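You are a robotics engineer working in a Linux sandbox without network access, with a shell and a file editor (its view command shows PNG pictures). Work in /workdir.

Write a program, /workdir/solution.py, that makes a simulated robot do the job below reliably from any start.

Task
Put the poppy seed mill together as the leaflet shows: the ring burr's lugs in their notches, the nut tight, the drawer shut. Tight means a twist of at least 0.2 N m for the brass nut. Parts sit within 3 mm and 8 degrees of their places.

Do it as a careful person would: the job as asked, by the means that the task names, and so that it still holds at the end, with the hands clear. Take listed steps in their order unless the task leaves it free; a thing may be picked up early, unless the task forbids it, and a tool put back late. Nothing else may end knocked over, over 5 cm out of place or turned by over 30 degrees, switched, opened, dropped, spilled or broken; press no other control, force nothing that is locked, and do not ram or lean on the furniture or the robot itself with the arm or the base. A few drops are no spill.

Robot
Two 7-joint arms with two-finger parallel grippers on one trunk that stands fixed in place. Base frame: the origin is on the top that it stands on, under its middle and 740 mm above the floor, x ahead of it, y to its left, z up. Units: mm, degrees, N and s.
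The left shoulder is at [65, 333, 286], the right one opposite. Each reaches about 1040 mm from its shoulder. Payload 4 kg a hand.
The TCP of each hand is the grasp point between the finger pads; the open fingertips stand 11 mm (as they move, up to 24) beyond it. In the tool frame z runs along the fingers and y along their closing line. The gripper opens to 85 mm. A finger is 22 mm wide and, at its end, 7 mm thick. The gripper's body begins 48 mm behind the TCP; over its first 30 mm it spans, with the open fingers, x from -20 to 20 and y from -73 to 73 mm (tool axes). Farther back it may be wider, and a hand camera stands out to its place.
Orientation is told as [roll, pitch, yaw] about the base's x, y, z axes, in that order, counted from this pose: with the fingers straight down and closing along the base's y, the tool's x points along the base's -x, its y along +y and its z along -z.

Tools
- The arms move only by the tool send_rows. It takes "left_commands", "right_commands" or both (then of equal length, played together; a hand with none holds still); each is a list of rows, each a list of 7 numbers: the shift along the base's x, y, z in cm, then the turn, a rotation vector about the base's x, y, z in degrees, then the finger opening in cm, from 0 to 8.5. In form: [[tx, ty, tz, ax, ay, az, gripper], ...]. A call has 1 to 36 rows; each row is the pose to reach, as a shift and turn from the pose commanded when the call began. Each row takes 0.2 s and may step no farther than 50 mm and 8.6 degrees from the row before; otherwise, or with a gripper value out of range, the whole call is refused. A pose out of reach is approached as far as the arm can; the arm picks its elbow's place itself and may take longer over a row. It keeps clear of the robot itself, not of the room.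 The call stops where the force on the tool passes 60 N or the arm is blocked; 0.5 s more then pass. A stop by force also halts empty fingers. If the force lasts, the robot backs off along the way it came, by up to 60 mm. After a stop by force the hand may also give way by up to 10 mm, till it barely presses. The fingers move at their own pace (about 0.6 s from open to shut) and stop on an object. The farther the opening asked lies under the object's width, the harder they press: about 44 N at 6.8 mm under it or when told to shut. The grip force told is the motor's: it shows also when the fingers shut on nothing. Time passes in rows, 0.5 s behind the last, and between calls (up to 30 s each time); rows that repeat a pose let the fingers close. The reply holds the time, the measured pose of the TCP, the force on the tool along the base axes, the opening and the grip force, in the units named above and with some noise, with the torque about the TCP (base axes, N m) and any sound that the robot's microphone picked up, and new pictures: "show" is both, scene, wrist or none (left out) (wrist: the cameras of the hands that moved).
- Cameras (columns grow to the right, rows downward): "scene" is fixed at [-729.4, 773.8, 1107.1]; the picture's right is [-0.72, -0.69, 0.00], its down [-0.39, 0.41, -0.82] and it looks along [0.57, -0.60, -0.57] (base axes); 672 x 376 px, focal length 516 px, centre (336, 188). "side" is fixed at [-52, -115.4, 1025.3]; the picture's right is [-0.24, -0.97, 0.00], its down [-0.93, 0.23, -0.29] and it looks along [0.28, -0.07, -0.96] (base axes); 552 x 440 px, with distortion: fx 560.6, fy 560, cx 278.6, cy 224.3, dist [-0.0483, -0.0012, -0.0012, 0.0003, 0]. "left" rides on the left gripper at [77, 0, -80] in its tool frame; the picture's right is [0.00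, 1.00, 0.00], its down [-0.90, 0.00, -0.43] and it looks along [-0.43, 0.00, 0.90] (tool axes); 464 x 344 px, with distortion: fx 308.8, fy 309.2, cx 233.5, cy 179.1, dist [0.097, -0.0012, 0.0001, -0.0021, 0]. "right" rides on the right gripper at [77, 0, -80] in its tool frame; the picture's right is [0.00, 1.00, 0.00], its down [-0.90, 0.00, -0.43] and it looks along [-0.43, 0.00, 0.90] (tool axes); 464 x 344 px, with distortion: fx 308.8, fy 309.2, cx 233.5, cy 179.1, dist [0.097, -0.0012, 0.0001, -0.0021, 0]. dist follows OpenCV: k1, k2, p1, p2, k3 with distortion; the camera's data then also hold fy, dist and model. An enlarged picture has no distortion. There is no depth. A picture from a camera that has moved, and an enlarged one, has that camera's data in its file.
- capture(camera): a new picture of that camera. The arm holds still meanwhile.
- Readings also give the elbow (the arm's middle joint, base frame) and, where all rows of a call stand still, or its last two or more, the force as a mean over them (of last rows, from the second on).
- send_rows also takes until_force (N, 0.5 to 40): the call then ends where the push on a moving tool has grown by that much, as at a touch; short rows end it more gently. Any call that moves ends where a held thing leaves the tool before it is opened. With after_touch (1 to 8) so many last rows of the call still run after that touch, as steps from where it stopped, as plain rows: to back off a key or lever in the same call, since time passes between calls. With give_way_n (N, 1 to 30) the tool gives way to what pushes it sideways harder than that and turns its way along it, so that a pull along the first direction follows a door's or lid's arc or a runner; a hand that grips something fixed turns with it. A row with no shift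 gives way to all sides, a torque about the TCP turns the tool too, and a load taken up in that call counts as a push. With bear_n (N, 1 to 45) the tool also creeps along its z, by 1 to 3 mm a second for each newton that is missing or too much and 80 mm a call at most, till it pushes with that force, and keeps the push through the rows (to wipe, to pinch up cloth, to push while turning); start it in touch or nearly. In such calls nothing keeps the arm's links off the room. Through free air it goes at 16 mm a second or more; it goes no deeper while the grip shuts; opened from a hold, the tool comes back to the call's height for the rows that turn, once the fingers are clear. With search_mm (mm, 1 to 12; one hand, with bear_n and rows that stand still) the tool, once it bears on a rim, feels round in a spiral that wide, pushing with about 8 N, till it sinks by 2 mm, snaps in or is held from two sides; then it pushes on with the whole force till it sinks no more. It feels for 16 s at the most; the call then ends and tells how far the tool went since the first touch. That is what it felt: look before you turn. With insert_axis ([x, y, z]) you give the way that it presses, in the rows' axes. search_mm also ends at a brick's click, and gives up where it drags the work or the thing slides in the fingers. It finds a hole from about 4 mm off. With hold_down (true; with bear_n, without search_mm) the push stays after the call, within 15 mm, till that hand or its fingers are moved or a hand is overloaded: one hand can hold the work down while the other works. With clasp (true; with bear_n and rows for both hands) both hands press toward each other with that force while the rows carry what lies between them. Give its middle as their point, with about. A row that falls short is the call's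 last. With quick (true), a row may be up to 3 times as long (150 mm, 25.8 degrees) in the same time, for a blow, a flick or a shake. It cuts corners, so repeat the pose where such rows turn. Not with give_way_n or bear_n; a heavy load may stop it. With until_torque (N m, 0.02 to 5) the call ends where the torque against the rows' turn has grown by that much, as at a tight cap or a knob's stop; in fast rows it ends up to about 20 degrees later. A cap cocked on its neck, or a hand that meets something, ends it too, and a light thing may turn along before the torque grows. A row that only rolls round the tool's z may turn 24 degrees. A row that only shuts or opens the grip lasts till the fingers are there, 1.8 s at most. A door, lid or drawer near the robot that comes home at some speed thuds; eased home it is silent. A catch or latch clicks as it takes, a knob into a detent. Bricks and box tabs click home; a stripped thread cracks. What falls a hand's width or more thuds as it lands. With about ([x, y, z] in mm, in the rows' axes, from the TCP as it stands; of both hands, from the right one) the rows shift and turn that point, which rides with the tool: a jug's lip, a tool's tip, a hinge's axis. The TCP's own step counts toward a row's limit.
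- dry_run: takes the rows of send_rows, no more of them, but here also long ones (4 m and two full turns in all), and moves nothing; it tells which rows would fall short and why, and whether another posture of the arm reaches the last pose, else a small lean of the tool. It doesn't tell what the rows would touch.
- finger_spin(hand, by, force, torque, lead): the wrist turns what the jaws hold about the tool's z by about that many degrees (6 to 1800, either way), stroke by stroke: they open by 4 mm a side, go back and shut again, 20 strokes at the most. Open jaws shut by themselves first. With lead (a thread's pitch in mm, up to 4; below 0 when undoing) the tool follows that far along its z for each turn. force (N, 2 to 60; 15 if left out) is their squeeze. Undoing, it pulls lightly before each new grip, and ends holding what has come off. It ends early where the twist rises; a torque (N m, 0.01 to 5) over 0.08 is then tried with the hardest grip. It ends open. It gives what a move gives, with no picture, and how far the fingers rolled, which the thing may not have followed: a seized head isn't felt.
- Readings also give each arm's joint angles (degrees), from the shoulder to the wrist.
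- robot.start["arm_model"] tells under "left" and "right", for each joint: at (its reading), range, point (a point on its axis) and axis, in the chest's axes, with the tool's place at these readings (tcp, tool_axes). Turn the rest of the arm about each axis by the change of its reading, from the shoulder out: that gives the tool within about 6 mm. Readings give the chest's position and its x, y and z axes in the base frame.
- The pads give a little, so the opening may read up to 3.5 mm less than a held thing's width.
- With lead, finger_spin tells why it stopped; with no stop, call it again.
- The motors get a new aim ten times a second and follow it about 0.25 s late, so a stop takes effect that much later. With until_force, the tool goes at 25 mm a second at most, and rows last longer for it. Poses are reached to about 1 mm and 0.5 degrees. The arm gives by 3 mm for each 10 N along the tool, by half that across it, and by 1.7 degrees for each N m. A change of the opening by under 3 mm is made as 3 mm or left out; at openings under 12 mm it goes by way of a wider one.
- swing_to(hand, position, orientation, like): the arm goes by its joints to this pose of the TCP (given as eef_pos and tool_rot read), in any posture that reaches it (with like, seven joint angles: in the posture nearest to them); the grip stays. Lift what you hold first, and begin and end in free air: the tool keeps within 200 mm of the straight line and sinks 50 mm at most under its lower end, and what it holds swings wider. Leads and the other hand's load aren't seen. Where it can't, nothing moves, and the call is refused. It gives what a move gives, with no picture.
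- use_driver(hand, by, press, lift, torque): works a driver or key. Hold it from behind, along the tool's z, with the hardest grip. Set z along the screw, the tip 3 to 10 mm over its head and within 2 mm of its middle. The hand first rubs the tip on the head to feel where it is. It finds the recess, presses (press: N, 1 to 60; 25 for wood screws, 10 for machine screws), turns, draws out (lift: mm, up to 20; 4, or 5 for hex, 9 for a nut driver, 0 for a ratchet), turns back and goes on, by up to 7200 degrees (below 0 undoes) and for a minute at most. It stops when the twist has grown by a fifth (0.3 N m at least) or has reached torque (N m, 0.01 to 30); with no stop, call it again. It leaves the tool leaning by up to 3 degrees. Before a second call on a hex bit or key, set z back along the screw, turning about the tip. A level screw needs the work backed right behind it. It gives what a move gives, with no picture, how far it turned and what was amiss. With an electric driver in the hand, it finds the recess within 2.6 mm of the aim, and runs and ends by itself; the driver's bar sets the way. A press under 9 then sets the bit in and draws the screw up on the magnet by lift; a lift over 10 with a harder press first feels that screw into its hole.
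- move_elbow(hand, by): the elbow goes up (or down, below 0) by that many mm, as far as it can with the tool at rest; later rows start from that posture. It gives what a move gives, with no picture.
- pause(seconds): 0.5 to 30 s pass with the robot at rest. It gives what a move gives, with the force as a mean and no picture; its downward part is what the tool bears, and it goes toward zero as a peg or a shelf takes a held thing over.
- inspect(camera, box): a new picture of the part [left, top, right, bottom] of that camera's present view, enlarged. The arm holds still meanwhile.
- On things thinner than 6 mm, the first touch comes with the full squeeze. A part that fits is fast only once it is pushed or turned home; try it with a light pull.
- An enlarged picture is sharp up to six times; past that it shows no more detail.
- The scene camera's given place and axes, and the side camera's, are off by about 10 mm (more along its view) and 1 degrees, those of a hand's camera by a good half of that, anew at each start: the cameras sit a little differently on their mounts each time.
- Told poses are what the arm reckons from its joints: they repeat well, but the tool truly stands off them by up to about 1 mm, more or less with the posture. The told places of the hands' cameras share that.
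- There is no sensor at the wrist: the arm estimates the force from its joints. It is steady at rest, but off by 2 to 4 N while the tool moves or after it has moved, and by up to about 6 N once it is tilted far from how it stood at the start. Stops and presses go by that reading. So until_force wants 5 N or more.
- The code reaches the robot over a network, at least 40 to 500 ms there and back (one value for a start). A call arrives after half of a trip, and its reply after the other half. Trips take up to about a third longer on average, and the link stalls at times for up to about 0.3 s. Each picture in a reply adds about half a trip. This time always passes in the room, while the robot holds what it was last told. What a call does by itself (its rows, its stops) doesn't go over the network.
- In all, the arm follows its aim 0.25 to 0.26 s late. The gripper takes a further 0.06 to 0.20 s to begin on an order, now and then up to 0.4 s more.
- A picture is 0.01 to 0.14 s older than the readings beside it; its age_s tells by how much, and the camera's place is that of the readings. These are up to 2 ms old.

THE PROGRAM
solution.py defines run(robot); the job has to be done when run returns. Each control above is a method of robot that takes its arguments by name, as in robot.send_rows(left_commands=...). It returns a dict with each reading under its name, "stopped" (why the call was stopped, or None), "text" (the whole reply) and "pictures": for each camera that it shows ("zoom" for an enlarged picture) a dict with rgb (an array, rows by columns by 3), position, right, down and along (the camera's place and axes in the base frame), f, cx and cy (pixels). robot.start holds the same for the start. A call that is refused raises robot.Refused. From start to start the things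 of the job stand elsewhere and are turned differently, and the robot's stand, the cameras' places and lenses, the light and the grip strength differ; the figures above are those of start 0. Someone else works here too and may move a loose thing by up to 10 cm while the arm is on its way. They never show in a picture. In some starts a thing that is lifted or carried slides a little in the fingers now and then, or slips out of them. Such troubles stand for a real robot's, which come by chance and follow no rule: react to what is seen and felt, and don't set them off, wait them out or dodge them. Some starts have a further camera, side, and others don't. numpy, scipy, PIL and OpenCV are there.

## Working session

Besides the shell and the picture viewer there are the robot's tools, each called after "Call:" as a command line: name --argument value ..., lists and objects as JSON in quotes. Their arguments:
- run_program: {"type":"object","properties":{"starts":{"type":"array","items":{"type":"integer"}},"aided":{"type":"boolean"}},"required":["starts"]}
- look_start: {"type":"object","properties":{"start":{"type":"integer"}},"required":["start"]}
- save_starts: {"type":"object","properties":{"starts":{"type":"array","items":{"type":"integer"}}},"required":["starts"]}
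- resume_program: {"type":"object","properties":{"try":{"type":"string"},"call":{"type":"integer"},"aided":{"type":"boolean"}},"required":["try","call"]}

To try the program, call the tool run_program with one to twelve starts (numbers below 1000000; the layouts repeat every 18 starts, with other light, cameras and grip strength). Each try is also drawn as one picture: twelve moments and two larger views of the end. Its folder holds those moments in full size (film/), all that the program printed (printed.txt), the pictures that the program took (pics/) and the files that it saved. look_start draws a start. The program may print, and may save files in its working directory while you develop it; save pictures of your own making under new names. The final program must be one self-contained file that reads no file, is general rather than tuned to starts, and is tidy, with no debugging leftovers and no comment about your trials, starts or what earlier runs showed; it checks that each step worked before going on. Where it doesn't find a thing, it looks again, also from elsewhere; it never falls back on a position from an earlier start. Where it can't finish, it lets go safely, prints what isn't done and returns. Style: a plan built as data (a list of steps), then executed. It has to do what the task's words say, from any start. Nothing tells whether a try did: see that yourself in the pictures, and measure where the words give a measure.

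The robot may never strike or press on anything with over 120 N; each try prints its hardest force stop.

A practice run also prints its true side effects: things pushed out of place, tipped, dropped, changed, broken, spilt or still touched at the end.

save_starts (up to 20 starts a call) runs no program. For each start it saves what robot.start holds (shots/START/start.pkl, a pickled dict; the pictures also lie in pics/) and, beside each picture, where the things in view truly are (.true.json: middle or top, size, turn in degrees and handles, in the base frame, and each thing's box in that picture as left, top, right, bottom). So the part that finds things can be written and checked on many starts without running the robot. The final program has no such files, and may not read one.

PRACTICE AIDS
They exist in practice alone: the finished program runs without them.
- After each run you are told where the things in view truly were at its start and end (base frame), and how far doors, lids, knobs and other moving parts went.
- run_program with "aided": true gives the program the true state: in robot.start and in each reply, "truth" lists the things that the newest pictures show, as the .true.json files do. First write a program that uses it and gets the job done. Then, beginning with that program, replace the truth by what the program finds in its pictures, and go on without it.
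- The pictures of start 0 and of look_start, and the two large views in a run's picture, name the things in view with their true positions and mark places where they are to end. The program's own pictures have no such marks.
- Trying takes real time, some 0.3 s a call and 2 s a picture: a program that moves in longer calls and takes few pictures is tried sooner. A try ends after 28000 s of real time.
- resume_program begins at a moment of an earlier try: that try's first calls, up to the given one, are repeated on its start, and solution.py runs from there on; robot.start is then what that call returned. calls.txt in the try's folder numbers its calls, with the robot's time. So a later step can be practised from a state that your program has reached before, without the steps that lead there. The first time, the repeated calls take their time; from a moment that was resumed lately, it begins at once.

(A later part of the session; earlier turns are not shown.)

View /workdir/v/a.png

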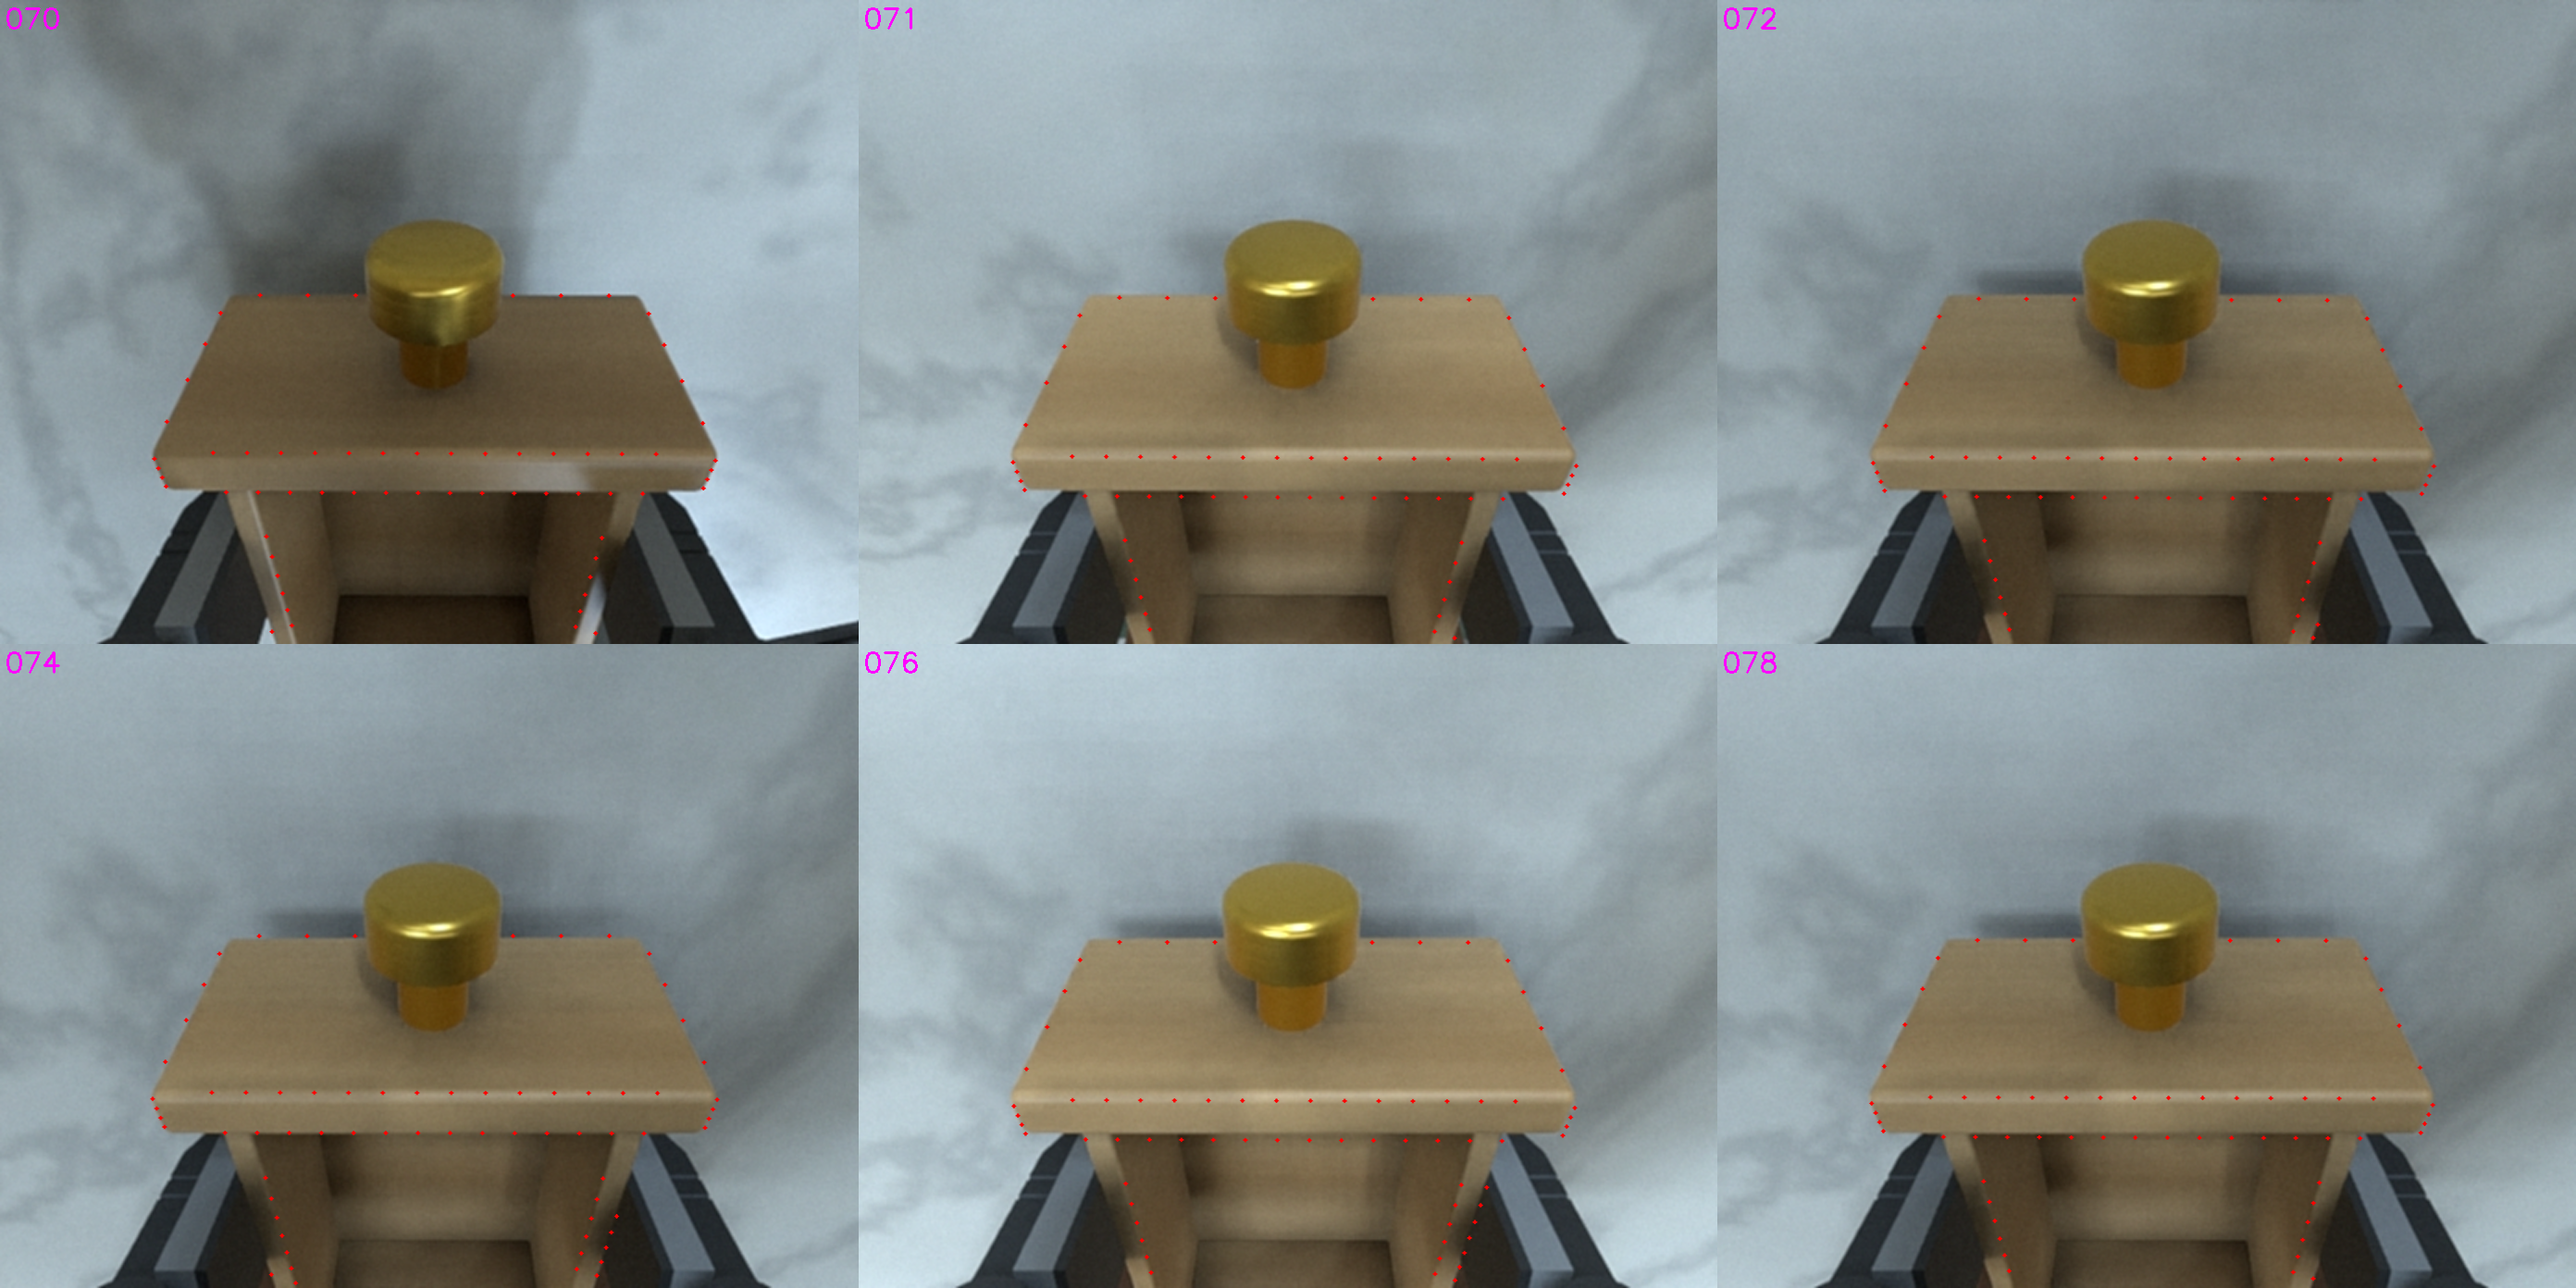

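```bash
cd /workdir && cat src/c_vision.py
```

```text
# ------------------------------------------------------------------------------------ vision

LEAST_SWING, LEAST_SLIDE = 2.0, 1.8   # smaller moves in the fingers are within the error of one view
TIPPED = 20.0                       # a part that leans by more has fallen over


def sample(image, pixels):
    """Bilinear samples of an image at pixels (..., 2)."""
    flat = pixels.reshape(len(pixels), -1, 2).astype(np.float32)
    values = cv2.remap(image, flat, None, cv2.INTER_LINEAR, borderMode=cv2.BORDER_REPLICATE)
    return values.reshape(*pixels.shape[:-1], -1)


def edge_field(tones):
    """Edge directions as doubled angles, of length 1 on a clear edge and near 0 in the grain."""
    dx, dy = cv2.Scharr(tones, -1, 1, 0) / 32, cv2.Scharr(tones, -1, 0, 1) / 32
    xx, yy, xy = (dx * dx).sum(2), (dy * dy).sum(2), (dx * dy).sum(2)
    energy = xx + yy
    grain = 5 * np.median(energy[energy > 0]) + 2e-5 if energy.any() else 1.0
    return np.dstack([xx - yy, 2 * xy]) / (energy + grain)[..., None]


def doubled(normals):
    return np.stack([normals[..., 0] ** 2 - normals[..., 1] ** 2,
                     2 * normals[..., 0] * normals[..., 1]], -1)


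@dataclass
class Camera:
    """A hand camera: where it is told to sit on the tool, and how far it truly sits off that."""
    on_tool: np.ndarray
    error: np.ndarray = field(default_factory=lambda: np.zeros(6))
    calibrated: bool = False


def picture_pose(picture):
    axes = np.array([picture["right"], picture["down"], picture["along"]]).T
    return frame(picture["position"], Rotation.from_matrix(axes).as_matrix())


def stitched(tiles):
    """One picture made of overlapping enlargements from one place, evened out in exposure."""
    focal = tiles[0]["f"]
    spans = [(np.array([[0, 0], t["rgb"].shape[1::-1]]) - [t["cx"], t["cy"]]) * focal / t["f"]
             for t in tiles]
    low, high = np.min(spans, (0, 1)), np.max(spans, (0, 1))
    size = tuple(np.floor(high - low).astype(int))
    whole, filled = np.zeros((*size[::-1], 3), np.float32), np.zeros(size[::-1], bool)
    for tile, span in zip(tiles, spans):
        scale = focal / tile["f"]
        warp = np.c_[scale * np.eye(2), span[0] - low + (scale - 1) / 2]
        piece = cv2.warpAffine(tile["rgb"].astype(np.float32), warp, size,
                               borderMode=cv2.BORDER_REPLICATE)
        covers = cv2.warpAffine(np.ones(tile["rgb"].shape[:2], np.float32), warp, size) > 0.99
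        shared = covers & filled
        if shared.any():
            piece *= np.median((whole[shared] + 1) / (piece[shared] + 1), axis=0)
        whole[~filled] = piece[~filled]
        filled |= covers
    return {**tiles[0], "rgb": whole, "f": focal, "cx": -low[0], "cy": -low[1]}


class View:
    """An undistorted picture from a hand camera; `fingers` are the bodies that block it."""

    def __init__(self, picture, camera, fingers=()):
        self.rgb = np.asarray(picture["rgb"], np.float32)
        self.focal, self.centre = picture["f"], np.array([picture["cx"], picture["cy"]]) - 0.5
        self.told, self.camera, self.fingers = picture_pose(picture), camera, list(fingers)

    @property
    def pose(self):
        return self.told @ nudge(self.camera.error)

    @cached_property
    def logs(self):
        return np.log(cv2.GaussianBlur(self.rgb, (0, 0), 0.8) + 12)

    @cached_property
    def tones(self):
        """Brightness and three channels of colour, all free of the exposure."""
        light = self.logs.mean(2, keepdims=True)
        return np.dstack([light, 1.5 * (self.logs - light)])

    @cached_property
    def hues(self):
        """Redness, yellowness and brightness, with the colour cast of the greys taken out."""
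        hues = np.dstack([-np.diff(self.logs, axis=2), self.tones[..., 0]])
        pale = hues[::4, ::4].reshape(-1, 3)
        pale = pale[(np.abs(pale[:, :2]).max(1) < 0.16) & (pale[:, 2] >= np.median(pale[:, 2]))]
        if len(pale) > 200:
            hues[..., :2] -= np.median(pale[:, :2], axis=0)
        return hues

    @cached_property
    def field(self):
        return edge_field(self.tones)

    def project(self, points, pose=None):
        pose = self.pose if pose is None else pose
        local = (points - pose[:3, 3]) @ pose[:3, :3]
        return local[..., :2] / np.maximum(local[..., 2:], 1) * self.focal + self.centre

    def scale(self, point):
        """Pixels per mm at a point."""
        return self.focal / np.linalg.norm(point - self.pose[:3, 3])

    def frames(self, pixels):
        return ((pixels > 2) & (pixels < np.array(self.rgb.shape[1::-1]) - 3)).all(-1)

    def sees(self, points, bodies=()):
        """Which points lie in the picture, hidden neither by the bodies nor by the fingers."""
        rays = self.pose[:3, 3] - points
        near = points[:, None] + unit(rays)[:, None] * np.geomspace(0.8, 110, 50)[:, None]
        far = self.pose[:3, 3] - unit(rays)[:, None] * np.arange(70, 150, 4.0)[:, None]
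        beyond = np.arange(70, 150, 4.0) > np.linalg.norm(rays, axis=1)[:, None]
        return (self.frames(self.project(points)) & (distance_to(bodies, near).min(1) > -0.5)
                & ((distance_to(self.fingers, far) > 1.0) | beyond).all(1))

    def from_above(self, image, z, corner, size, step):
        """The image laid on the level z; pixel (i, j) lies at x, y = corner + step * (i, j)."""
        pose = self.pose
        lens = np.array([[self.focal, 0, self.centre[0]], [0, self.focal, self.centre[1]], [0, 0, 1]])
        plane = np.c_[[step, 0, 0], [0, step, 0], np.r_[corner, z] - pose[:3, 3]]
        warp = lens @ pose[:3, :3].T @ plane
        flags = cv2.INTER_LINEAR | cv2.WARP_INVERSE_MAP
        covered = cv2.warpPerspective(np.ones(image.shape[:2], np.uint8), warp, size,
                                      flags=cv2.WARP_INVERSE_MAP)
        return cv2.warpPerspective(image, warp, size, flags=flags, borderMode=cv2.BORDER_REPLICATE), covered

    def footprint(self, z):
        """The lowest and highest x, y that the picture shows on the level z."""
        pose, (height, width) = self.pose, self.rgb.shape[:2]
        corners = (np.array([[0, 0], [width, 0], [0, height], [width, height]]) - self.centre) / self.focal
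        rays = unit(np.c_[corners, np.ones(4)] @ pose[:3, :3].T)
        points = pose[:2, 3] + rays[:, :2] * (pose[2, 3] - z) / np.maximum(-rays[:, 2:], 0.35)
        return points.min(0), points.max(0)


def visible_edges(view, shape, pose, others=()):
    edges = shape.outline(carry(invert(pose), view.pose[None, :3, 3])[0])
    return edges[view.sees(carry(pose, edges[:, :3]), [(pose, shape.solids), *others])]


def edges_in_picture(view, edges, pose):
    """Pixels and unit normals of edge samples, for one pose or for many."""
    pixels = view.project(carry(pose, edges[:, :3]))
    along = view.project(carry(pose, edges[:, :3] + 0.1 * edges[:, 3:])) - pixels
    return pixels, unit(along[..., ::-1] * [1, -1])


def agreement(view, edges, poses, slack=0.3):
    """How well the picture shows the edges at each pose: 1 for all of them, 0 by chance."""
    if len(edges) < 12:
        return np.zeros(len(poses))
    pixels, normals = edges_in_picture(view, edges, poses)
    reach = max(0.5, slack * view.scale(poses[0, :3, 3]))
    found = [(sample(view.field, pixels + side * reach * normals) * doubled(normals)).sum(-1)
             for side in (-1, 0, 1)]
    return np.max(found, 0).mean(1)


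def match_edges(view, edges, pose, reach):
    """Look for each edge sample within reach (mm); gives the samples, pixels and normals found."""
    pixels, normals = edges_in_picture(view, edges, pose)
    span = max(2, round(reach * view.scale(pose[:3, 3])))
    across = np.arange(-span - 1, span + 1.1, 0.5)
    strip = (pixels[:, None, None] + normals[:, None, None] * across[:, None, None]
             + (normals[:, ::-1] * [1, -1])[:, None, None] * np.arange(-2, 3)[:, None])
    profile = sample(view.tones, strip).mean(2)
    slope = np.linalg.norm(profile[:, 2:] - profile[:, :-2], axis=2)
    before, peak, after, across = slope[:, :-2], slope[:, 1:-1], slope[:, 2:], across[2:-2]
    merit = ((peak > before) & (peak >= after)) * np.sqrt(peak) * np.exp(-0.8 * (across / span) ** 2)
    rows, best = np.arange(len(edges)), merit.argmax(1)
    before, peak, after = before[rows, best], peak[rows, best], after[rows, best]
    offset = across[best] + 0.25 * np.clip((before - after) / np.minimum(before - 2 * peak + after, -1e-6), -2, 2)
    good = (peak > 0.02) & (merit[rows, best] > 0)
    return edges[good], (pixels + offset[:, None] * normals)[good], normals[good]


def misfit(view, matches, pose, eye=None):
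    """Distances in mm from the matched samples to their edges in the picture."""
    edges, pixels, normals = matches
    return ((view.project(carry(pose, edges[:, :3]), eye) - pixels) * normals).sum(1) / view.scale(pose[:3, 3])


def solve(residuals, start, spread, tolerance):
    """Robust least squares; each unknown is expected within its spread of zero (0 fixes it)."""
    values, spread = np.array(start, float), np.asarray(spread, float)
    free = np.flatnonzero(spread)
    prior = (0.5 / spread[free]) ** 2
    for _ in range(3):
        errors = residuals(values)
        slopes = np.array([residuals(values + 1e-3 * step) - errors
                           for step in np.eye(len(values))[free]]) / 1e-3
        weighted = slopes / (1 + (errors / tolerance) ** 2)
        values[free] -= np.linalg.solve(weighted @ slopes.T + np.diag(prior),
                                        weighted @ errors + prior * values[free])
    return values


def refine(view, shape, pose, spread, reaches=(2.5, 1.5, 0.8, 0.5), about=None, others=(), start=None):
    """Fit a pose to the picture's edges by a nudge in the frame `about`; gives it and its score."""
    about = pose if about is None else about
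    rest, values = invert(about) @ pose, np.zeros(6) if start is None else start

    def nudged(vector):
        return about @ nudge(vector) @ rest

    for index, reach in enumerate(reaches):
        if index % 2 == 0:
            edges = visible_edges(view, shape, nudged(values), others)
        if len(edges) < 12:
            return pose, 0.0
        matches = match_edges(view, edges, nudged(values), reach)
        values = solve(lambda v: misfit(view, matches, nudged(v)), values, spread, reach / 4)
    return nudged(values), agreement(view, edges, nudged(values)[None])[0]


def refine_best(view, shape, poses, spread, about, others, doubts=0.0):
    """Refine the one of many neighbouring poses that best agrees with the picture."""
    scores = agreement(view, visible_edges(view, shape, poses[len(poses) // 2], others), poses, 0.6)
    return refine(view, shape, poses[(scores - doubts).argmax()], spread, (1.5, 1.0, 0.7, 0.5), about, others)


def has_colour(colour, red, yellow, light):
    """Test hues; light is the brightness relative to the table round about."""
    grey = (np.abs(red) < 0.13) & (yellow > -0.26) & (yellow < 0.15)
    return {"green": (red < -0.1) & (yellow > -0.08),
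            "wood": (red > 0.09) & (yellow > 0.08) & (yellow < 2.2 * red + 0.1),
            "brass": (yellow > 0.22) & (red > -0.05) & (yellow > 1.5 * red),
            "steel": grey, "white": grey & (light > 0.03), "table": grey & (light > -0.33),
            "dim": grey & (light < -0.12), "dark": light < -0.45}[colour]


def colour_match(view, shape, pose, others=()):
    """The least share of a colour patch that shows its colour. A lying part has to end in time, too."""
    tipped = lean(pose) > TIPPED
    around = sample(view.hues, view.project(
        shape.centre(pose) + circle(shape.size + 9, -shape.middle[2], 32)[:, :3]))
    table, shares = [0, 0, np.percentile(around[:, 2], 60)], []
    for colour, patch in shape.cores if tipped else shape.colours:
        points = carry(pose, patch[:, :3])
        points = points[view.sees(points + 0.3 * UP, others if tipped else [(pose, shape.solids), *others])]
        if len(points) >= 3:
            share = has_colour(colour, *(sample(view.hues, view.project(points)) - table).T).mean()
            if tipped:
                share = min(1.5 * share, 1.3 - 1.5 * has_colour(colour, *(around - table).T).mean(), 1)
            shares.append(share)
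    return min(shares, default=0.0)


def clashes(shape, pose, others):
    """Tell whether the place is taken by one of the others."""
    return ((distance_to(others, carry(pose, shape.face[:, :3])) < -1).mean() > 0.15
            or any(np.linalg.norm(shape.centre(pose)[:2] - other[:2, 3]) < 11 for other, _ in others))


def credit(view, shape, pose, score, others):
    """How far to believe edges that fit with a score: the colours must suit, and the place be free."""
    shown = view.sees(carry(pose, shape.face[:, :3]), others).mean()
    colour = colour_match(view, shape, pose, others)
    if score < 0.45 or colour < 0.55 or shown < 0.4 or clashes(shape, pose, others):
        return 0.0
    return score * colour * (0.5 + 0.5 * shown)


def likeliest(sightings):
    """The best of the (pose, score) pairs; None if there is none to believe."""
    return max((found for found in sightings if found and found[1] > 0), key=lambda item: item[1], default=None)


def face_candidates(view, shape, z, count):
    """Scores and upright poses on the level z at which the shape's face best matches the picture."""
    level, step = z + np.median(shape.face[:, 2]), np.clip(shape.size / 40, 0.6, 1.2)
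    low, high = view.footprint(level)
    half = int((np.abs(shape.face[:, :2] - shape.middle[:2]).max() * 1.45) / step) + 2
    size = tuple(((high - low) / step).astype(int) + 1)
    blur = max(0.3, 0.5 * step * view.scale(np.r_[(low + high) / 2, level]))
    tones, covered = view.from_above(cv2.GaussianBlur(view.tones, (0, 0), blur), level, low, size, step)
    directions = cv2.GaussianBlur(edge_field(tones * covered[..., None]), (0, 0), 0.8)
    directions *= cv2.erode(covered, np.ones((5, 5)))[..., None]
    directions = cv2.copyMakeBorder(directions, *[half] * 4, cv2.BORDER_CONSTANT)

    def template(yaw):
        rotation, image = turn("z", yaw)[:2, :2], np.zeros((2 * half + 1, 2 * half + 1, 2), np.float32)
        spots = np.round((shape.face[:, :2] - shape.middle[:2]) @ rotation.T / step).astype(int) + half
        np.add.at(image, (spots[:, 1], spots[:, 0]), -doubled(shape.face[:, 3:5] @ rotation.T))
        return image / len(spots)

    poses = []
    for yaws in np.arange(0, 360, 4 if shape.size > 30 else 12).reshape(3, -1) if shape.face_period else [[0]]:
        scores = np.array([cv2.matchTemplate(directions, template(yaw), cv2.TM_CCORR) for yaw in yaws])
        best = scores.max(0)
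        for _ in range(count):
            _, score, _, (i, j) = cv2.minMaxLoc(best)
            if score < 0.2:
                break
            cv2.circle(best, (i, j), int(0.5 * shape.size / step), -1, -1)
            poses.append((score, shift(*(low + step * np.array([i, j])), z)
                          @ turn("z", yaws[scores[:, j, i].argmax()]) @ shift(-shape.middle[0])))
    return poses


def best_heading(view, shape, pose, others=()):
    """The pose turned so that the details off its face match best."""
    poses = np.array([pose @ turn("z", yaw) for yaw in np.arange(0, shape.period, 1.5)])
    pixels, normals = edges_in_picture(view, shape.edges, poses)
    found = (sample(view.field, pixels) * doubled(normals)).sum(-1)
    for first in range(0, len(poses), 6):
        some = poses[min(first + 3, len(poses) - 1)]
        found[first:first + 6] *= view.sees(carry(some, shape.edges[:, :3]), [(some, shape.solids), *others])
    return poses[found.sum(1).argmax()]


def detect(view, shape, others=(), count=6):
    """Where the shape stands on the table: (pose, score), or None if the view does not show it."""
    spread = [20, 20, 0.1 if view.camera.calibrated else 15, 0, 0, 10 if shape.period else 0]
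    face, found = replace(shape, edges=shape.edges[:0], flanks=[]), []
    levels = [0] if view.camera.calibrated else range(-30, 31, 6)
    candidates = [item for z in levels for item in face_candidates(view, shape, z, count)
                  if colour_match(view, shape, item[1], others) > 0.3]
    for _, pose in sorted(candidates, key=lambda item: -item[0])[:count]:
        pose, _ = refine(view, face, pose, [*spread[:5], 10 if shape.face_period else 0], others=others)
        if shape.period and not shape.face_period:
            pose = best_heading(view, shape, pose, others)
        pose, score = refine(view, shape, pose, spread, (1.8, 1.2, 0.8, 0.5), others=others)
        found.append((pose, credit(view, shape, pose, score, others)))
    return likeliest(found)


def follow_push(view, shape, pose, pivot, others, reach=4.0, play=15.0):
    """The pose and score of a part that may have been shifted level, or turned about a point."""
    about, steps = frame(pivot), np.arange(-reach, reach + 0.1)
    yaws = np.arange(-play, play + 0.1) if shape.period or lean(pose) > TIPPED else [0]
    turned = np.array([about @ turn("z", yaw) @ invert(about) @ pose for yaw in yaws])
    poses = np.concatenate([moved(turned, (x, y, 0)) for x in steps for y in steps])
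    return refine_best(view, shape, poses, [2, 2, 0.2, 0, 0, 2 * (len(yaws) > 1)], about, others)


def detect_tipped(view, shape, others):
    """Where the shape lies fallen over: (pose, score), or None if the view does not show it."""
    steps = np.array([shift(x, y) for x in np.arange(-7.5, 8, 1.5) for y in np.arange(-7.5, 8, 1.5)])

    def best_near(pose):
        scores = agreement(view, visible_edges(view, shape, pose, others), steps @ pose, 0.8)
        return steps[scores.argmax()] @ pose, scores.max()

    found = []
    for rest in shape.rests:
        candidates = [item for item in face_candidates(view, shape.lying(rest), 0, int(400 / shape.size))
                      if colour_match(view, shape, item[1] @ rest, others) > 0.3]
        spots = []
        for _, spot in sorted(candidates, key=lambda item: -item[0]):
            if len(spots) < 6 and all(np.linalg.norm((spot - other)[:2, 3]) > 5 for other in spots):
                spots.append(spot)
                near = likeliest(best_near(spot @ turn("z", yaw) @ rest) for yaw in range(0, 360, 12))
                if near:
                    pose, score = follow_push(view, shape, near[0], shape.centre(near[0]), others, 2)
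                    found.append((pose, credit(view, shape, pose, score, others)))
    return likeliest(found)


def follow_slide(view, shape, pose, pads, others):
    """The pose and score of a held part, which may have swung or sunk between the pads."""
    spread = np.array([1, 1, 0, 0.3, 0, 0.5])
    still = refine(view, shape, pose, spread, (2.0, 1.2, 0.8, 0.5), pads, others)
    sinks, swings = np.arange(-1, 12.1), np.arange(-24, 24.1, 1.5)
    swung = np.array([pads @ turn("y", swing) @ invert(pads) @ pose for swing in swings])
    slid = refine_best(view, shape, np.concatenate([moved(swung, -sink * UP) for sink in sinks]),
                       spread + [0, 0, 0, 0, 1, 0], pads, others,
                       np.add.outer(np.abs(sinks) / 150, np.abs(swings) / 200).ravel())
    change = invert(pads) @ slid[0] @ invert(pose) @ pads
    clear = lean(change) > LEAST_SWING or np.linalg.norm(change[:3, 3]) > LEAST_SLIDE
    return slid if clear and slid[1] > still[1] + 0.08 else still


def find_along(view, shape, poses, others):
    """The pose and score of a part that is at one of the poses, or near it."""
    def score(pose):
        return agreement(view, visible_edges(view, shape, pose, others), pose[None], 0.7)[0]

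    pose = max(poses, key=score)
    if shape.period and not shape.face_period:
        pose = best_heading(view, shape, pose, others)
    pose, fit = refine(view, shape, pose, [1, 1, 1.5, 1.5, 3, 3 if shape.period else 0], others=others)
    return pose, fit * colour_match(view, replace(shape, colours=shape.colours[:1]), pose, others)


def leaflet_foot(views, mill):
    """The foot of the leaflet's easel in the mill's frame: the nearest long edge behind the mill."""
    edge = lines([(0, -150, 2), (0, 150, 2)], 60)
    for distance in np.arange(68, 140, 1.0):
        poses = np.array([mill @ shift(distance) @ turn("z", yaw) for yaw in np.arange(-8, 8.1, 0.5)])
        for view in views:
            shown = edge[view.sees(carry(mill @ shift(distance), edge[:, :3]), [(mill, MILL.solids)])]
            scores = agreement(view, shown, poses)
            if len(shown) > 30 and scores.max() > 0.65:
                return invert(mill) @ poses[scores.argmax()]
    return None


def calibrate(sightings, mill, doubt):
    """Find a camera's mounting error and the mill's pose from (view, pose seen in it) pairs."""
    camera, mill = sightings[0][0].camera, moved(mill, -mill[2, 3] * UP)
    values, spread = np.r_[camera.error, np.zeros(6)], [6, 6, 12, 0.7, 0.7, 0.7, doubt, doubt, 0, 0, 0, 5]

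    def residuals(vector):
        return np.concatenate([misfit(view, found, mill @ nudge(vector[6:]), view.told @ nudge(vector[:6]))
                               for (view, _), found in zip(sightings, matches)])

    for reach in (2.0, 1.5, 1.0, 0.6):
        matches = [match_edges(view, visible_edges(view, MILL, pose), pose, min(reach, 1.2))
                   for view, pose in sightings]
        values = solve(residuals, values, spread, 2 * reach if reach == 2 else reach / 4)
        camera.error = values[:6]
        sightings = [(view, mill @ nudge(values[6:])) for view, _ in sightings]
    return sightings[0][1], np.median(np.abs(residuals(values)))
```

```bash
cd /workdir && cat fits.py dev_util.py; cat src/b_shapes.py
```

```text
"""fits.py run cols scale tag[:fn] ...  -> v/a.png with the recorded fits drawn"""
import sys; sys.path.insert(0,'/workdir')
from dev import *
from mont import mont
SH={s.name:s for s in PARTS+[MILL]}
def calls(run): return pickle.load(open(f'/workdir/runs/{run}/fits.pkl','rb'))
def vw(run,tag):
    import glob
    return load(glob.glob(f'/workdir/runs/{run}/v{tag[:3]}_*.pkl')[0])
def oth(c): return [(p,SH[n].solids) for p,n in c['others']]
def draw(v,items,label=''):
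    im=np.clip(v.rgb,0,255).astype(np.uint8)[:,:,::-1].copy(); k=2 if im.shape[1]<600 else 1
    im=cv2.resize(im,None,fx=k,fy=k,interpolation=cv2.INTER_CUBIC)
    for sh,pose,others in items:
        e=visible_edges(v,sh,pose,others)
        for u,w in v.project(carry(pose,e[:,:3])): cv2.circle(im,(int((u+.5)*k*16-8),int((w+.5)*k*16-8)),28,(0,0,255),-1,cv2.LINE_AA,4)
    cv2.putText(im,label,(5,30),0,1,(255,0,255),2); return im
if __name__=='__main__':
    ims=[]; run=sys.argv[1]
    for t in sys.argv[4:]:
        if ':' in t: run,t=t.split(':')
        C=calls(run); v=vw(run,t)
        ims.append(draw(v,[(SH[c['shape']],c['result'][0],oth(c)) for c in C if c['view'][:3]==t and c['result']],t))
    mont(ims,'v/a.png',int(sys.argv[2]),float(sys.argv[3]))


# ---- dev helpers
import pickle, json
np.set_printoptions(precision=2, suppress=True, linewidth=200)
def overlay(view, items, name, others=()):
    im = cv2.resize(np.clip(view.rgb, 0, 255).astype(np.uint8)[:, :, ::-1], None, fx=2, fy=2, interpolation=cv2.INTER_CUBIC) if view.rgb.shape[1] < 600 else np.clip(view.rgb, 0, 255).astype(np.uint8)[:, :, ::-1].copy()
    k = 2 if view.rgb.shape[1] < 600 else 1
    for shape, pose in items:
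        e = visible_edges(view, shape, pose, others)
        for u, v in view.project(carry(pose, e[:, :3])):
            cv2.circle(im, (int((u + .5) * k * 16 - 8), int((v + .5) * k * 16 - 8)), 20, (0, 0, 255), -1, cv2.LINE_AA, 4)
    cv2.imwrite(name + '.jpg', im, [cv2.IMWRITE_JPEG_QUALITY, 90])
def keep(view, name):
    pickle.dump(dict(rgb=np.clip(view.rgb, 0, 255).astype(np.uint8), focal=view.focal, centre=view.centre, told=view.told, error=view.camera.error.copy(), cal=view.camera.calibrated, tool=view.fingers[0][0], width=2 * abs(view.fingers[0][1][3].offsets[4])), open(name + '.pkl', 'wb'))
def load(name):
    d = pickle.load(open(name, 'rb')); v = View.__new__(View)
    v.rgb = (d['rgb'] if 'rgb' in d else cv2.imdecode(d['png'], 1)).astype(np.float32); v.focal = d['focal']; v.centre = d['centre']; v.told = d['told']; v.camera = Camera(None, d['error'], d['cal']); v.fingers = [(d['tool'], finger_solids(d['width']))]
    return v
def pv(p):
    return np.r_[p[:3, 3], Rotation.from_matrix(p[:3, :3]).as_euler('xyz', degrees=True)].round(2).tolist()
class Spy:
    """wraps robot: remembers last reply, logs stops and sounds"""
    def __init__(s, robot, first=None):
        s._r = robot; s.start = dict(robot.start); s.Refused = robot.Refused; s.last = robot.start; s.n = 0; s.truth = {}
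        if first and 'left' not in s.start.get('pictures', {}):
            s.start = pickle.load(open(first, 'rb'))
        s._t(robot.start)
    def _t(s, rep):
        t = rep.get('truth')
        if t:
            for x in (t['things'] if isinstance(t, dict) else t): s.truth[x['name']] = x
    def __getattr__(s, name):
        def call(**kw):
            rep = getattr(s._r, name)(**kw); s.n += 1; s._t(rep)
            if 'time_s' in rep:
                s.last = rep
                ex = [l for l in rep['text'].split('\n') if not l.split(':')[0].startswith(('left_', 'right_', 'chest', 'time', 'truth')) and 'joints allow' not in l]
                if ex: print('    #%d' % s.n, name, ' | '.join(ex)[:400])
            return rep
        return call
    def st(s, h, tag=''):
        r = s.last
        print(tag, '#%d' % s.n, r['time_s'], r[h + '_eef_pos'], r[h + '_tool_rot'], 'F', r[h + '_contact_force'], 'T', r[h + '_wrist_torque'], 'w', r[h + '_grip_width'], r[h + '_finger_force'])
def tool_at(p, yaw, tilt=0): return moved(turn('z', yaw) @ turn('y', tilt) @ FINGERS_DOWN, p)
def resume(robot, s):
    now = robot.start
    robot = Spy(robot, f'/workdir/shots/{s}/start.pkl')
    L, R = Arm(robot, 'left'), Arm(robot, 'right')
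    if 'left_eef_pos' not in now: now = robot.pause(seconds=.5)
    for a in (L, R): a.read(now); a.opening = 0 if now[a.side + '_finger_force'] > 5 else min(85, a.width)
    return robot, L, R

# ------------------------------------------------------------------------ the mill and its parts

@dataclass(eq=False)
class Shape:
    """A thing in its own frame: z up from its underside."""
    name: str
    size: float                     # radius about `middle` that takes in all of it
    middle: tuple
    solids: list
    face: np.ndarray                # edge samples of one level face, by which it is searched for
    edges: np.ndarray               # its other edge samples
    colours: list                   # (colour, edge samples on a patch that shows it)
    flanks: list = field(default_factory=list)   # round sides: (r, z) below, (r, z) above, axis x
    period: float = 0.0             # the turn about z that leaves it alike; 0 if it is round
    face_period: float = 0.0        # the same for its face alone
    rests: list = field(default_factory=list)    # the poses in which it can lie after a fall
    cores: list = field(default_factory=list)    # (colour, samples that show it from any side)

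    def outline(self, eye):
        """All edge samples, with the flanks as they show from the eye."""
        samples = [self.face, self.edges]
        for below, above, x in self.flanks:
            reach = np.hypot(eye[0] - x, eye[1])
            radius = below[0] + (above[0] - below[0]) * (eye[2] - below[1]) / (above[1] - below[1])
            if reach > 0.15 * abs(eye[2] - above[1]) + abs(radius):
                for side in (-1, 1):
                    angle = np.arctan2(eye[1], eye[0] - x) + side * np.arccos(radius / reach)
                    samples.append(lines([(x + r * np.cos(angle), r * np.sin(angle), z)
                                          for r, z in (below, above)], 6))
        return np.vstack(samples)

    def lying(self, rest):
        """A stand-in whose face is what shows from above when it lies in a rest pose."""
        edges = self.outline(carry(invert(rest), 1e4 * UP[None])[0])
        points, tangents = carry(rest, edges[:, :3]), edges[:, 3:] @ rest[:3, :3].T
        above = points[:, None] + np.geomspace(0.8, 110, 50)[:, None] * UP
        shown = (distance_to([(rest, self.solids)], above).min(1) > -0.5) & (np.abs(tangents[:, 2]) < 0.9)
        return replace(self, face=np.c_[points, unit(tangents * [1, 1, 0])][shown],
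                       middle=(0, 0, 0), face_period=360)

    @cached_property
    def points(self):
        """A few points on its surface that together span it."""
        return np.vstack([self.outline((0, 1e4, 0)), *[patch for _, patch in self.colours]])[::3, :3]

    @property
    def spins(self):
        """The turns about its z that leave it alike."""
        return np.array([turn("z", yaw) for yaw in np.arange(0, 360, self.period or 15)])

    def centre(self, pose):
        return carry(pose, np.array([self.middle]))[0]

    def turned_like(self, pose, model):
        """The pose that looks the same as this one and is turned most like the model."""
        yaw = heading(invert(pose) @ model)
        return pose @ turn("z", self.period * round(yaw / self.period) if self.period else yaw)


def notched(edges):
    return edges[np.abs(edges[:, 0]) > 6]


def polygon(apothem, z, sides):
    angle = (np.arange(sides) + 0.5) * 2 * np.pi / sides
    radius = apothem / np.cos(np.pi / sides)
    return lines(np.c_[radius * np.cos(angle), radius * np.sin(angle), np.full(sides, z)], 3, True)


# The mill's x runs from its drawer opening to its back; the notches and bolts lie along its y.
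DECK, HOUSING_TOP, SHOULDER, HEX_TOP, SHAFT_TIP = 58.0, 80.0, 128.0, 139.0, 154.0
CRANK_TOP, THREAD_START = 140.0, 146.0
SILL, OPENING_X, LEDGE_X = 8.0, -50.0, -54.0

MILL = Shape(
    "mill", 100, (0, 0, 70),
    solids=[box((OPENING_X, 54), (-54, 54), (0, DECK)), box((LEDGE_X, 60), (-60, 60), (0, SILL)),
            box((-12, 12), (-82, 82), (0, 5)), tube(29, 38, DECK, HOUSING_TOP),
            rod(6, DECK, SHOULDER), rod(4.6, SHOULDER, HEX_TOP), rod(3, HEX_TOP, SHAFT_TIP)],
    face=notched(np.vstack([circle(38, HOUSING_TOP, 56), circle(29.1, HOUSING_TOP, 48)])),
    edges=np.vstack(
        [rectangle((-50.1, 53.8), (-53.9, 53.9), DECK - 1.2, 10), circle(6, SHOULDER - 0.2, 16),
         circle(2, SHAFT_TIP, 8), circle(37.9, DECK + 0.4),
         mirrored(lines([(-12, 59, 2.3), (-12, 82, 2.3), (12, 82, 2.3), (12, 59, 2.3)], 6), 1),
         mirrored(mirrored(lines([(4.3, 29, HOUSING_TOP), (4.3, 38, HOUSING_TOP)], 3), 0), 1)]
        + [circle(3.5, DECK + 0.5, 10, 16.5 * np.cos(a), 16.5 * np.sin(a))
           for a in np.radians(np.arange(0, 360, 60))]),
    colours=[("green", notched(circle(33.5, HOUSING_TOP))),
             ("wood", rectangle((-45, 45), (-45, 45), DECK))],
    flanks=[((6, 90), (6, SHOULDER), 0), ((3, HEX_TOP + 1), (3, SHAFT_TIP - 1), 0)], period=180)

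WASHER = Shape(
    "thrust washer", 13, (0, 0, 4), solids=[tube(6.4, 11.5, 0, 8)],
    face=np.vstack([circle(11.4, 7.8), circle(6.5, 7.8, 28)]), edges=circle(11.5, 0.5, 24),
    colours=[("white", circle(9, 8)), ("table", circle(17, 0))], flanks=[((11.5, 0), (11.5, 8), 0)],
    rests=[shift(-4, 0, 11.5) @ turn("y", 90)], cores=[("white", circle(2, 4, 12, -9))])

CONE = Shape(
    "cone burr", 24, (0, 0, 13),
    solids=[tube(6.4, 19.2, 0, 9), lathe([(6.4, 9), (19.2, 9), (11, 26), (6.4, 26)])],
    face=np.vstack([circle(10.8, 26), circle(6.6, 26, 32)]),
    edges=np.vstack([circle(19.2, 0.8, 24), circle(6.6, 0, 24)]),
    colours=[("steel", circle(8.7, 26)), ("dim", circle(15.5, 16)), ("dark", circle(4, 26, 12))],
    flanks=[((19.2, 0), (19.2, 8), 0), ((19.2, 9), (11, 26), 0)],
    rests=[shift(-7, 0, 21.2) @ turn("y", 115.8)], cores=[("dim", circle(14, 0, 16))])

RING = Shape(
    "ring burr", 37, (0, 0, 17),
    solids=[tube(21.4, 28.5, 0, 34), box((28, 35.4), (-3.2, 3.2), (13.5, 20.5)),
            box((-35.4, -28), (-3.2, 3.2), (13.5, 20.5))],
    face=np.vstack([circle(28.3, 33.5, 48), circle(21.5, 33.5, 48)]),
    edges=np.vstack([circle(28.5, 0.5, 24), mirrored(np.vstack([
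        lines([(29, -3.2, 20.2), (35.3, -3.2, 20.2), (35.3, 3.2, 20.2), (29, 3.2, 20.2)], 5),
        lines([(35.3, -3.2, 20), (35.3, -3.2, 13), (35.3, 3.2, 13), (35.3, 3.2, 20)], 3)]), 0)]),
    colours=[("steel", circle(24.8, 34))], flanks=[((28.5, 1), (28.5, 33), 0)], period=180)

FUNNEL = Shape(
    "brass funnel", 52, (0, 0, 20),
    solids=[tube(29, 33.2, 0, 13), tube(21.6, 33, 10, 12.8),
            lathe([(29.2, 12.8), (32.5, 12.8), (47, 40), (44.5, 40)])],
    face=np.vstack([circle(47, 40, 56), circle(44.5, 40, 56)]),
    edges=np.vstack([circle(29.2, 12.8), circle(21.6, 11.8), circle(33.2, 0.4)]),
    colours=[("brass", circle(38, 28.5)), ("brass", circle(45.7, 40))],
    flanks=[((33.2, 0), (33.2, 13), 0), ((32.5, 12.8), (47, 40), 0)],
    rests=[shift(-19, 0, 31.4) @ turn("y", 71)], cores=[("brass", circle(27, 12, 16))])

CRANK_ARM = 75.0
HANDLE = [(5.5, 11), (10.9, 20), (11.4, 32), (9, 37), (4.5, 41)]     # the outline of its wooden knob
CRANK = Shape(
    "crank", 53, (37, 0, 18),
    solids=[tube(4.2, 11, 0, 12), box((10, CRANK_ARM), (-6, 6), (2.5, 9.5)), rod(7.4, 0, 12, CRANK_ARM),
            lathe([(-5, 11), *HANDLE, (-5, 41)], CRANK_ARM)],
    face=np.vstack([circle(11.1, 12, 32)[2:-2], mirrored(lines([(9, 5.9, 9.3), (64, 5.9, 9.3)], 20), 1)]),
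    edges=np.vstack([polygon(4.1, 12, 6), circle(11.1, 0.3, 20), circle(7.4, 0.3, 12, CRANK_ARM),
                     mirrored(lines([(9, 5.9, 2.7), (64, 5.9, 2.7)], 10), 1)]),
    colours=[("green", lines([(10, 0, 9.5), (58, 0, 9.5)])), ("steel", circle(8, 12, 16)),
             ("wood", circle(4, 40.5, 8, CRANK_ARM))],
    flanks=[((11.1, 0), (11.1, 12), 0), ((7.4, 0), (7.4, 12), CRANK_ARM),
            *[(*pair, CRANK_ARM) for pair in zip(HANDLE, HANDLE[1:])]],
    period=360, face_period=360,
    rests=[*[shift(-37, 18 * side, 11) @ turn("y", 2.6) @ turn("x", 81 * side) for side in (-1, 1)],
           shift(-41, 0, 15) @ turn("y", -19.6) @ turn("x", 180)],
    cores=[("green", lines([(14, 0, 6), (62, 0, 6)])), ("green", circle(3, 5, 8, CRANK_ARM)),
           ("wood", circle(9, 29, 12, CRANK_ARM))])

NUT = Shape(
    "brass nut", 16, (0, 0, 7), solids=[tube(3.2, 13, 3, 14), tube(3.2, 7.8, 0, 3)],
    face=np.vstack([circle(12.3, 14), circle(3.7, 14, 24)]),
    edges=np.vstack([circle(13.2, 3.5, 24), circle(7.8, 0, 24)]),
    colours=[("brass", circle(9.5, 14)), ("brass", circle(6, 14, 16))],
    flanks=[((13.5, 3), (13.5, 14), 0), ((7.9, 0), (7.9, 3), 0)],
    rests=[shift(-7, 0, 13.3) @ turn("y", 90)], cores=[("brass", circle(4, 8, 12, -9))])

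# The drawer's x runs from the back of its front plate to its rear wall; its knob is at -x.
DRAWER_LENGTH, KNOB_END, KNOB_Z = 88.0, -28.0, 19.5
DRAWER = Shape(
    "seed drawer", 70, (30, 0, 18),
    solids=[box((-8, 0), (-36, 36), (0, 37)), box((0, 88), (-29, 29), (0, 4)),
            box((0, 88), (25, 29), (0, 35)), box((0, 88), (-29, -25), (0, 35)),
            box((84, 88), (-29, 29), (0, 35)), box((KNOB_END, -19), (-7.5, 7.5), (12, 27))],
    face=np.vstack([lines([(0, -29, 34.9), (88.1, -29, 34.9), (88.1, 29, 34.9), (0, 29, 34.9)], 14),
                    lines([(0, -25.1, 34.9), (84.2, -25.1, 34.9), (84.2, 25.1, 34.9), (0, 25.1, 34.9)], 12),
                    lines([(-7.9, -40, 36.6), (-7.9, 40, 36.6)], 14),
                    lines([(0, -40, 36.6), (0, 40, 36.6)], 14)]),
    edges=mirrored(np.vstack([
        lines([(0, 29, 0.6), (88, 29, 0.6), (88, 29, 35)], 6),
        lines([(-7.9, 35.8, 0.6), (-7.9, 35.8, 36.6), (0, 35.8, 36.6), (0, 35.8, 0.6)], 4),
        lines([(-7.9, 0, 0.6), (-7.9, 35.8, 0.6)], 4), lines([(88, 0, 0.6), (88, 29, 0.6)], 4)]), 1),
    colours=[("brass", circle(2.5, 28, 8, -23.5)),
             ("wood", rectangle((-4, 86), (-27, 27), 35))], period=360, face_period=360)
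```

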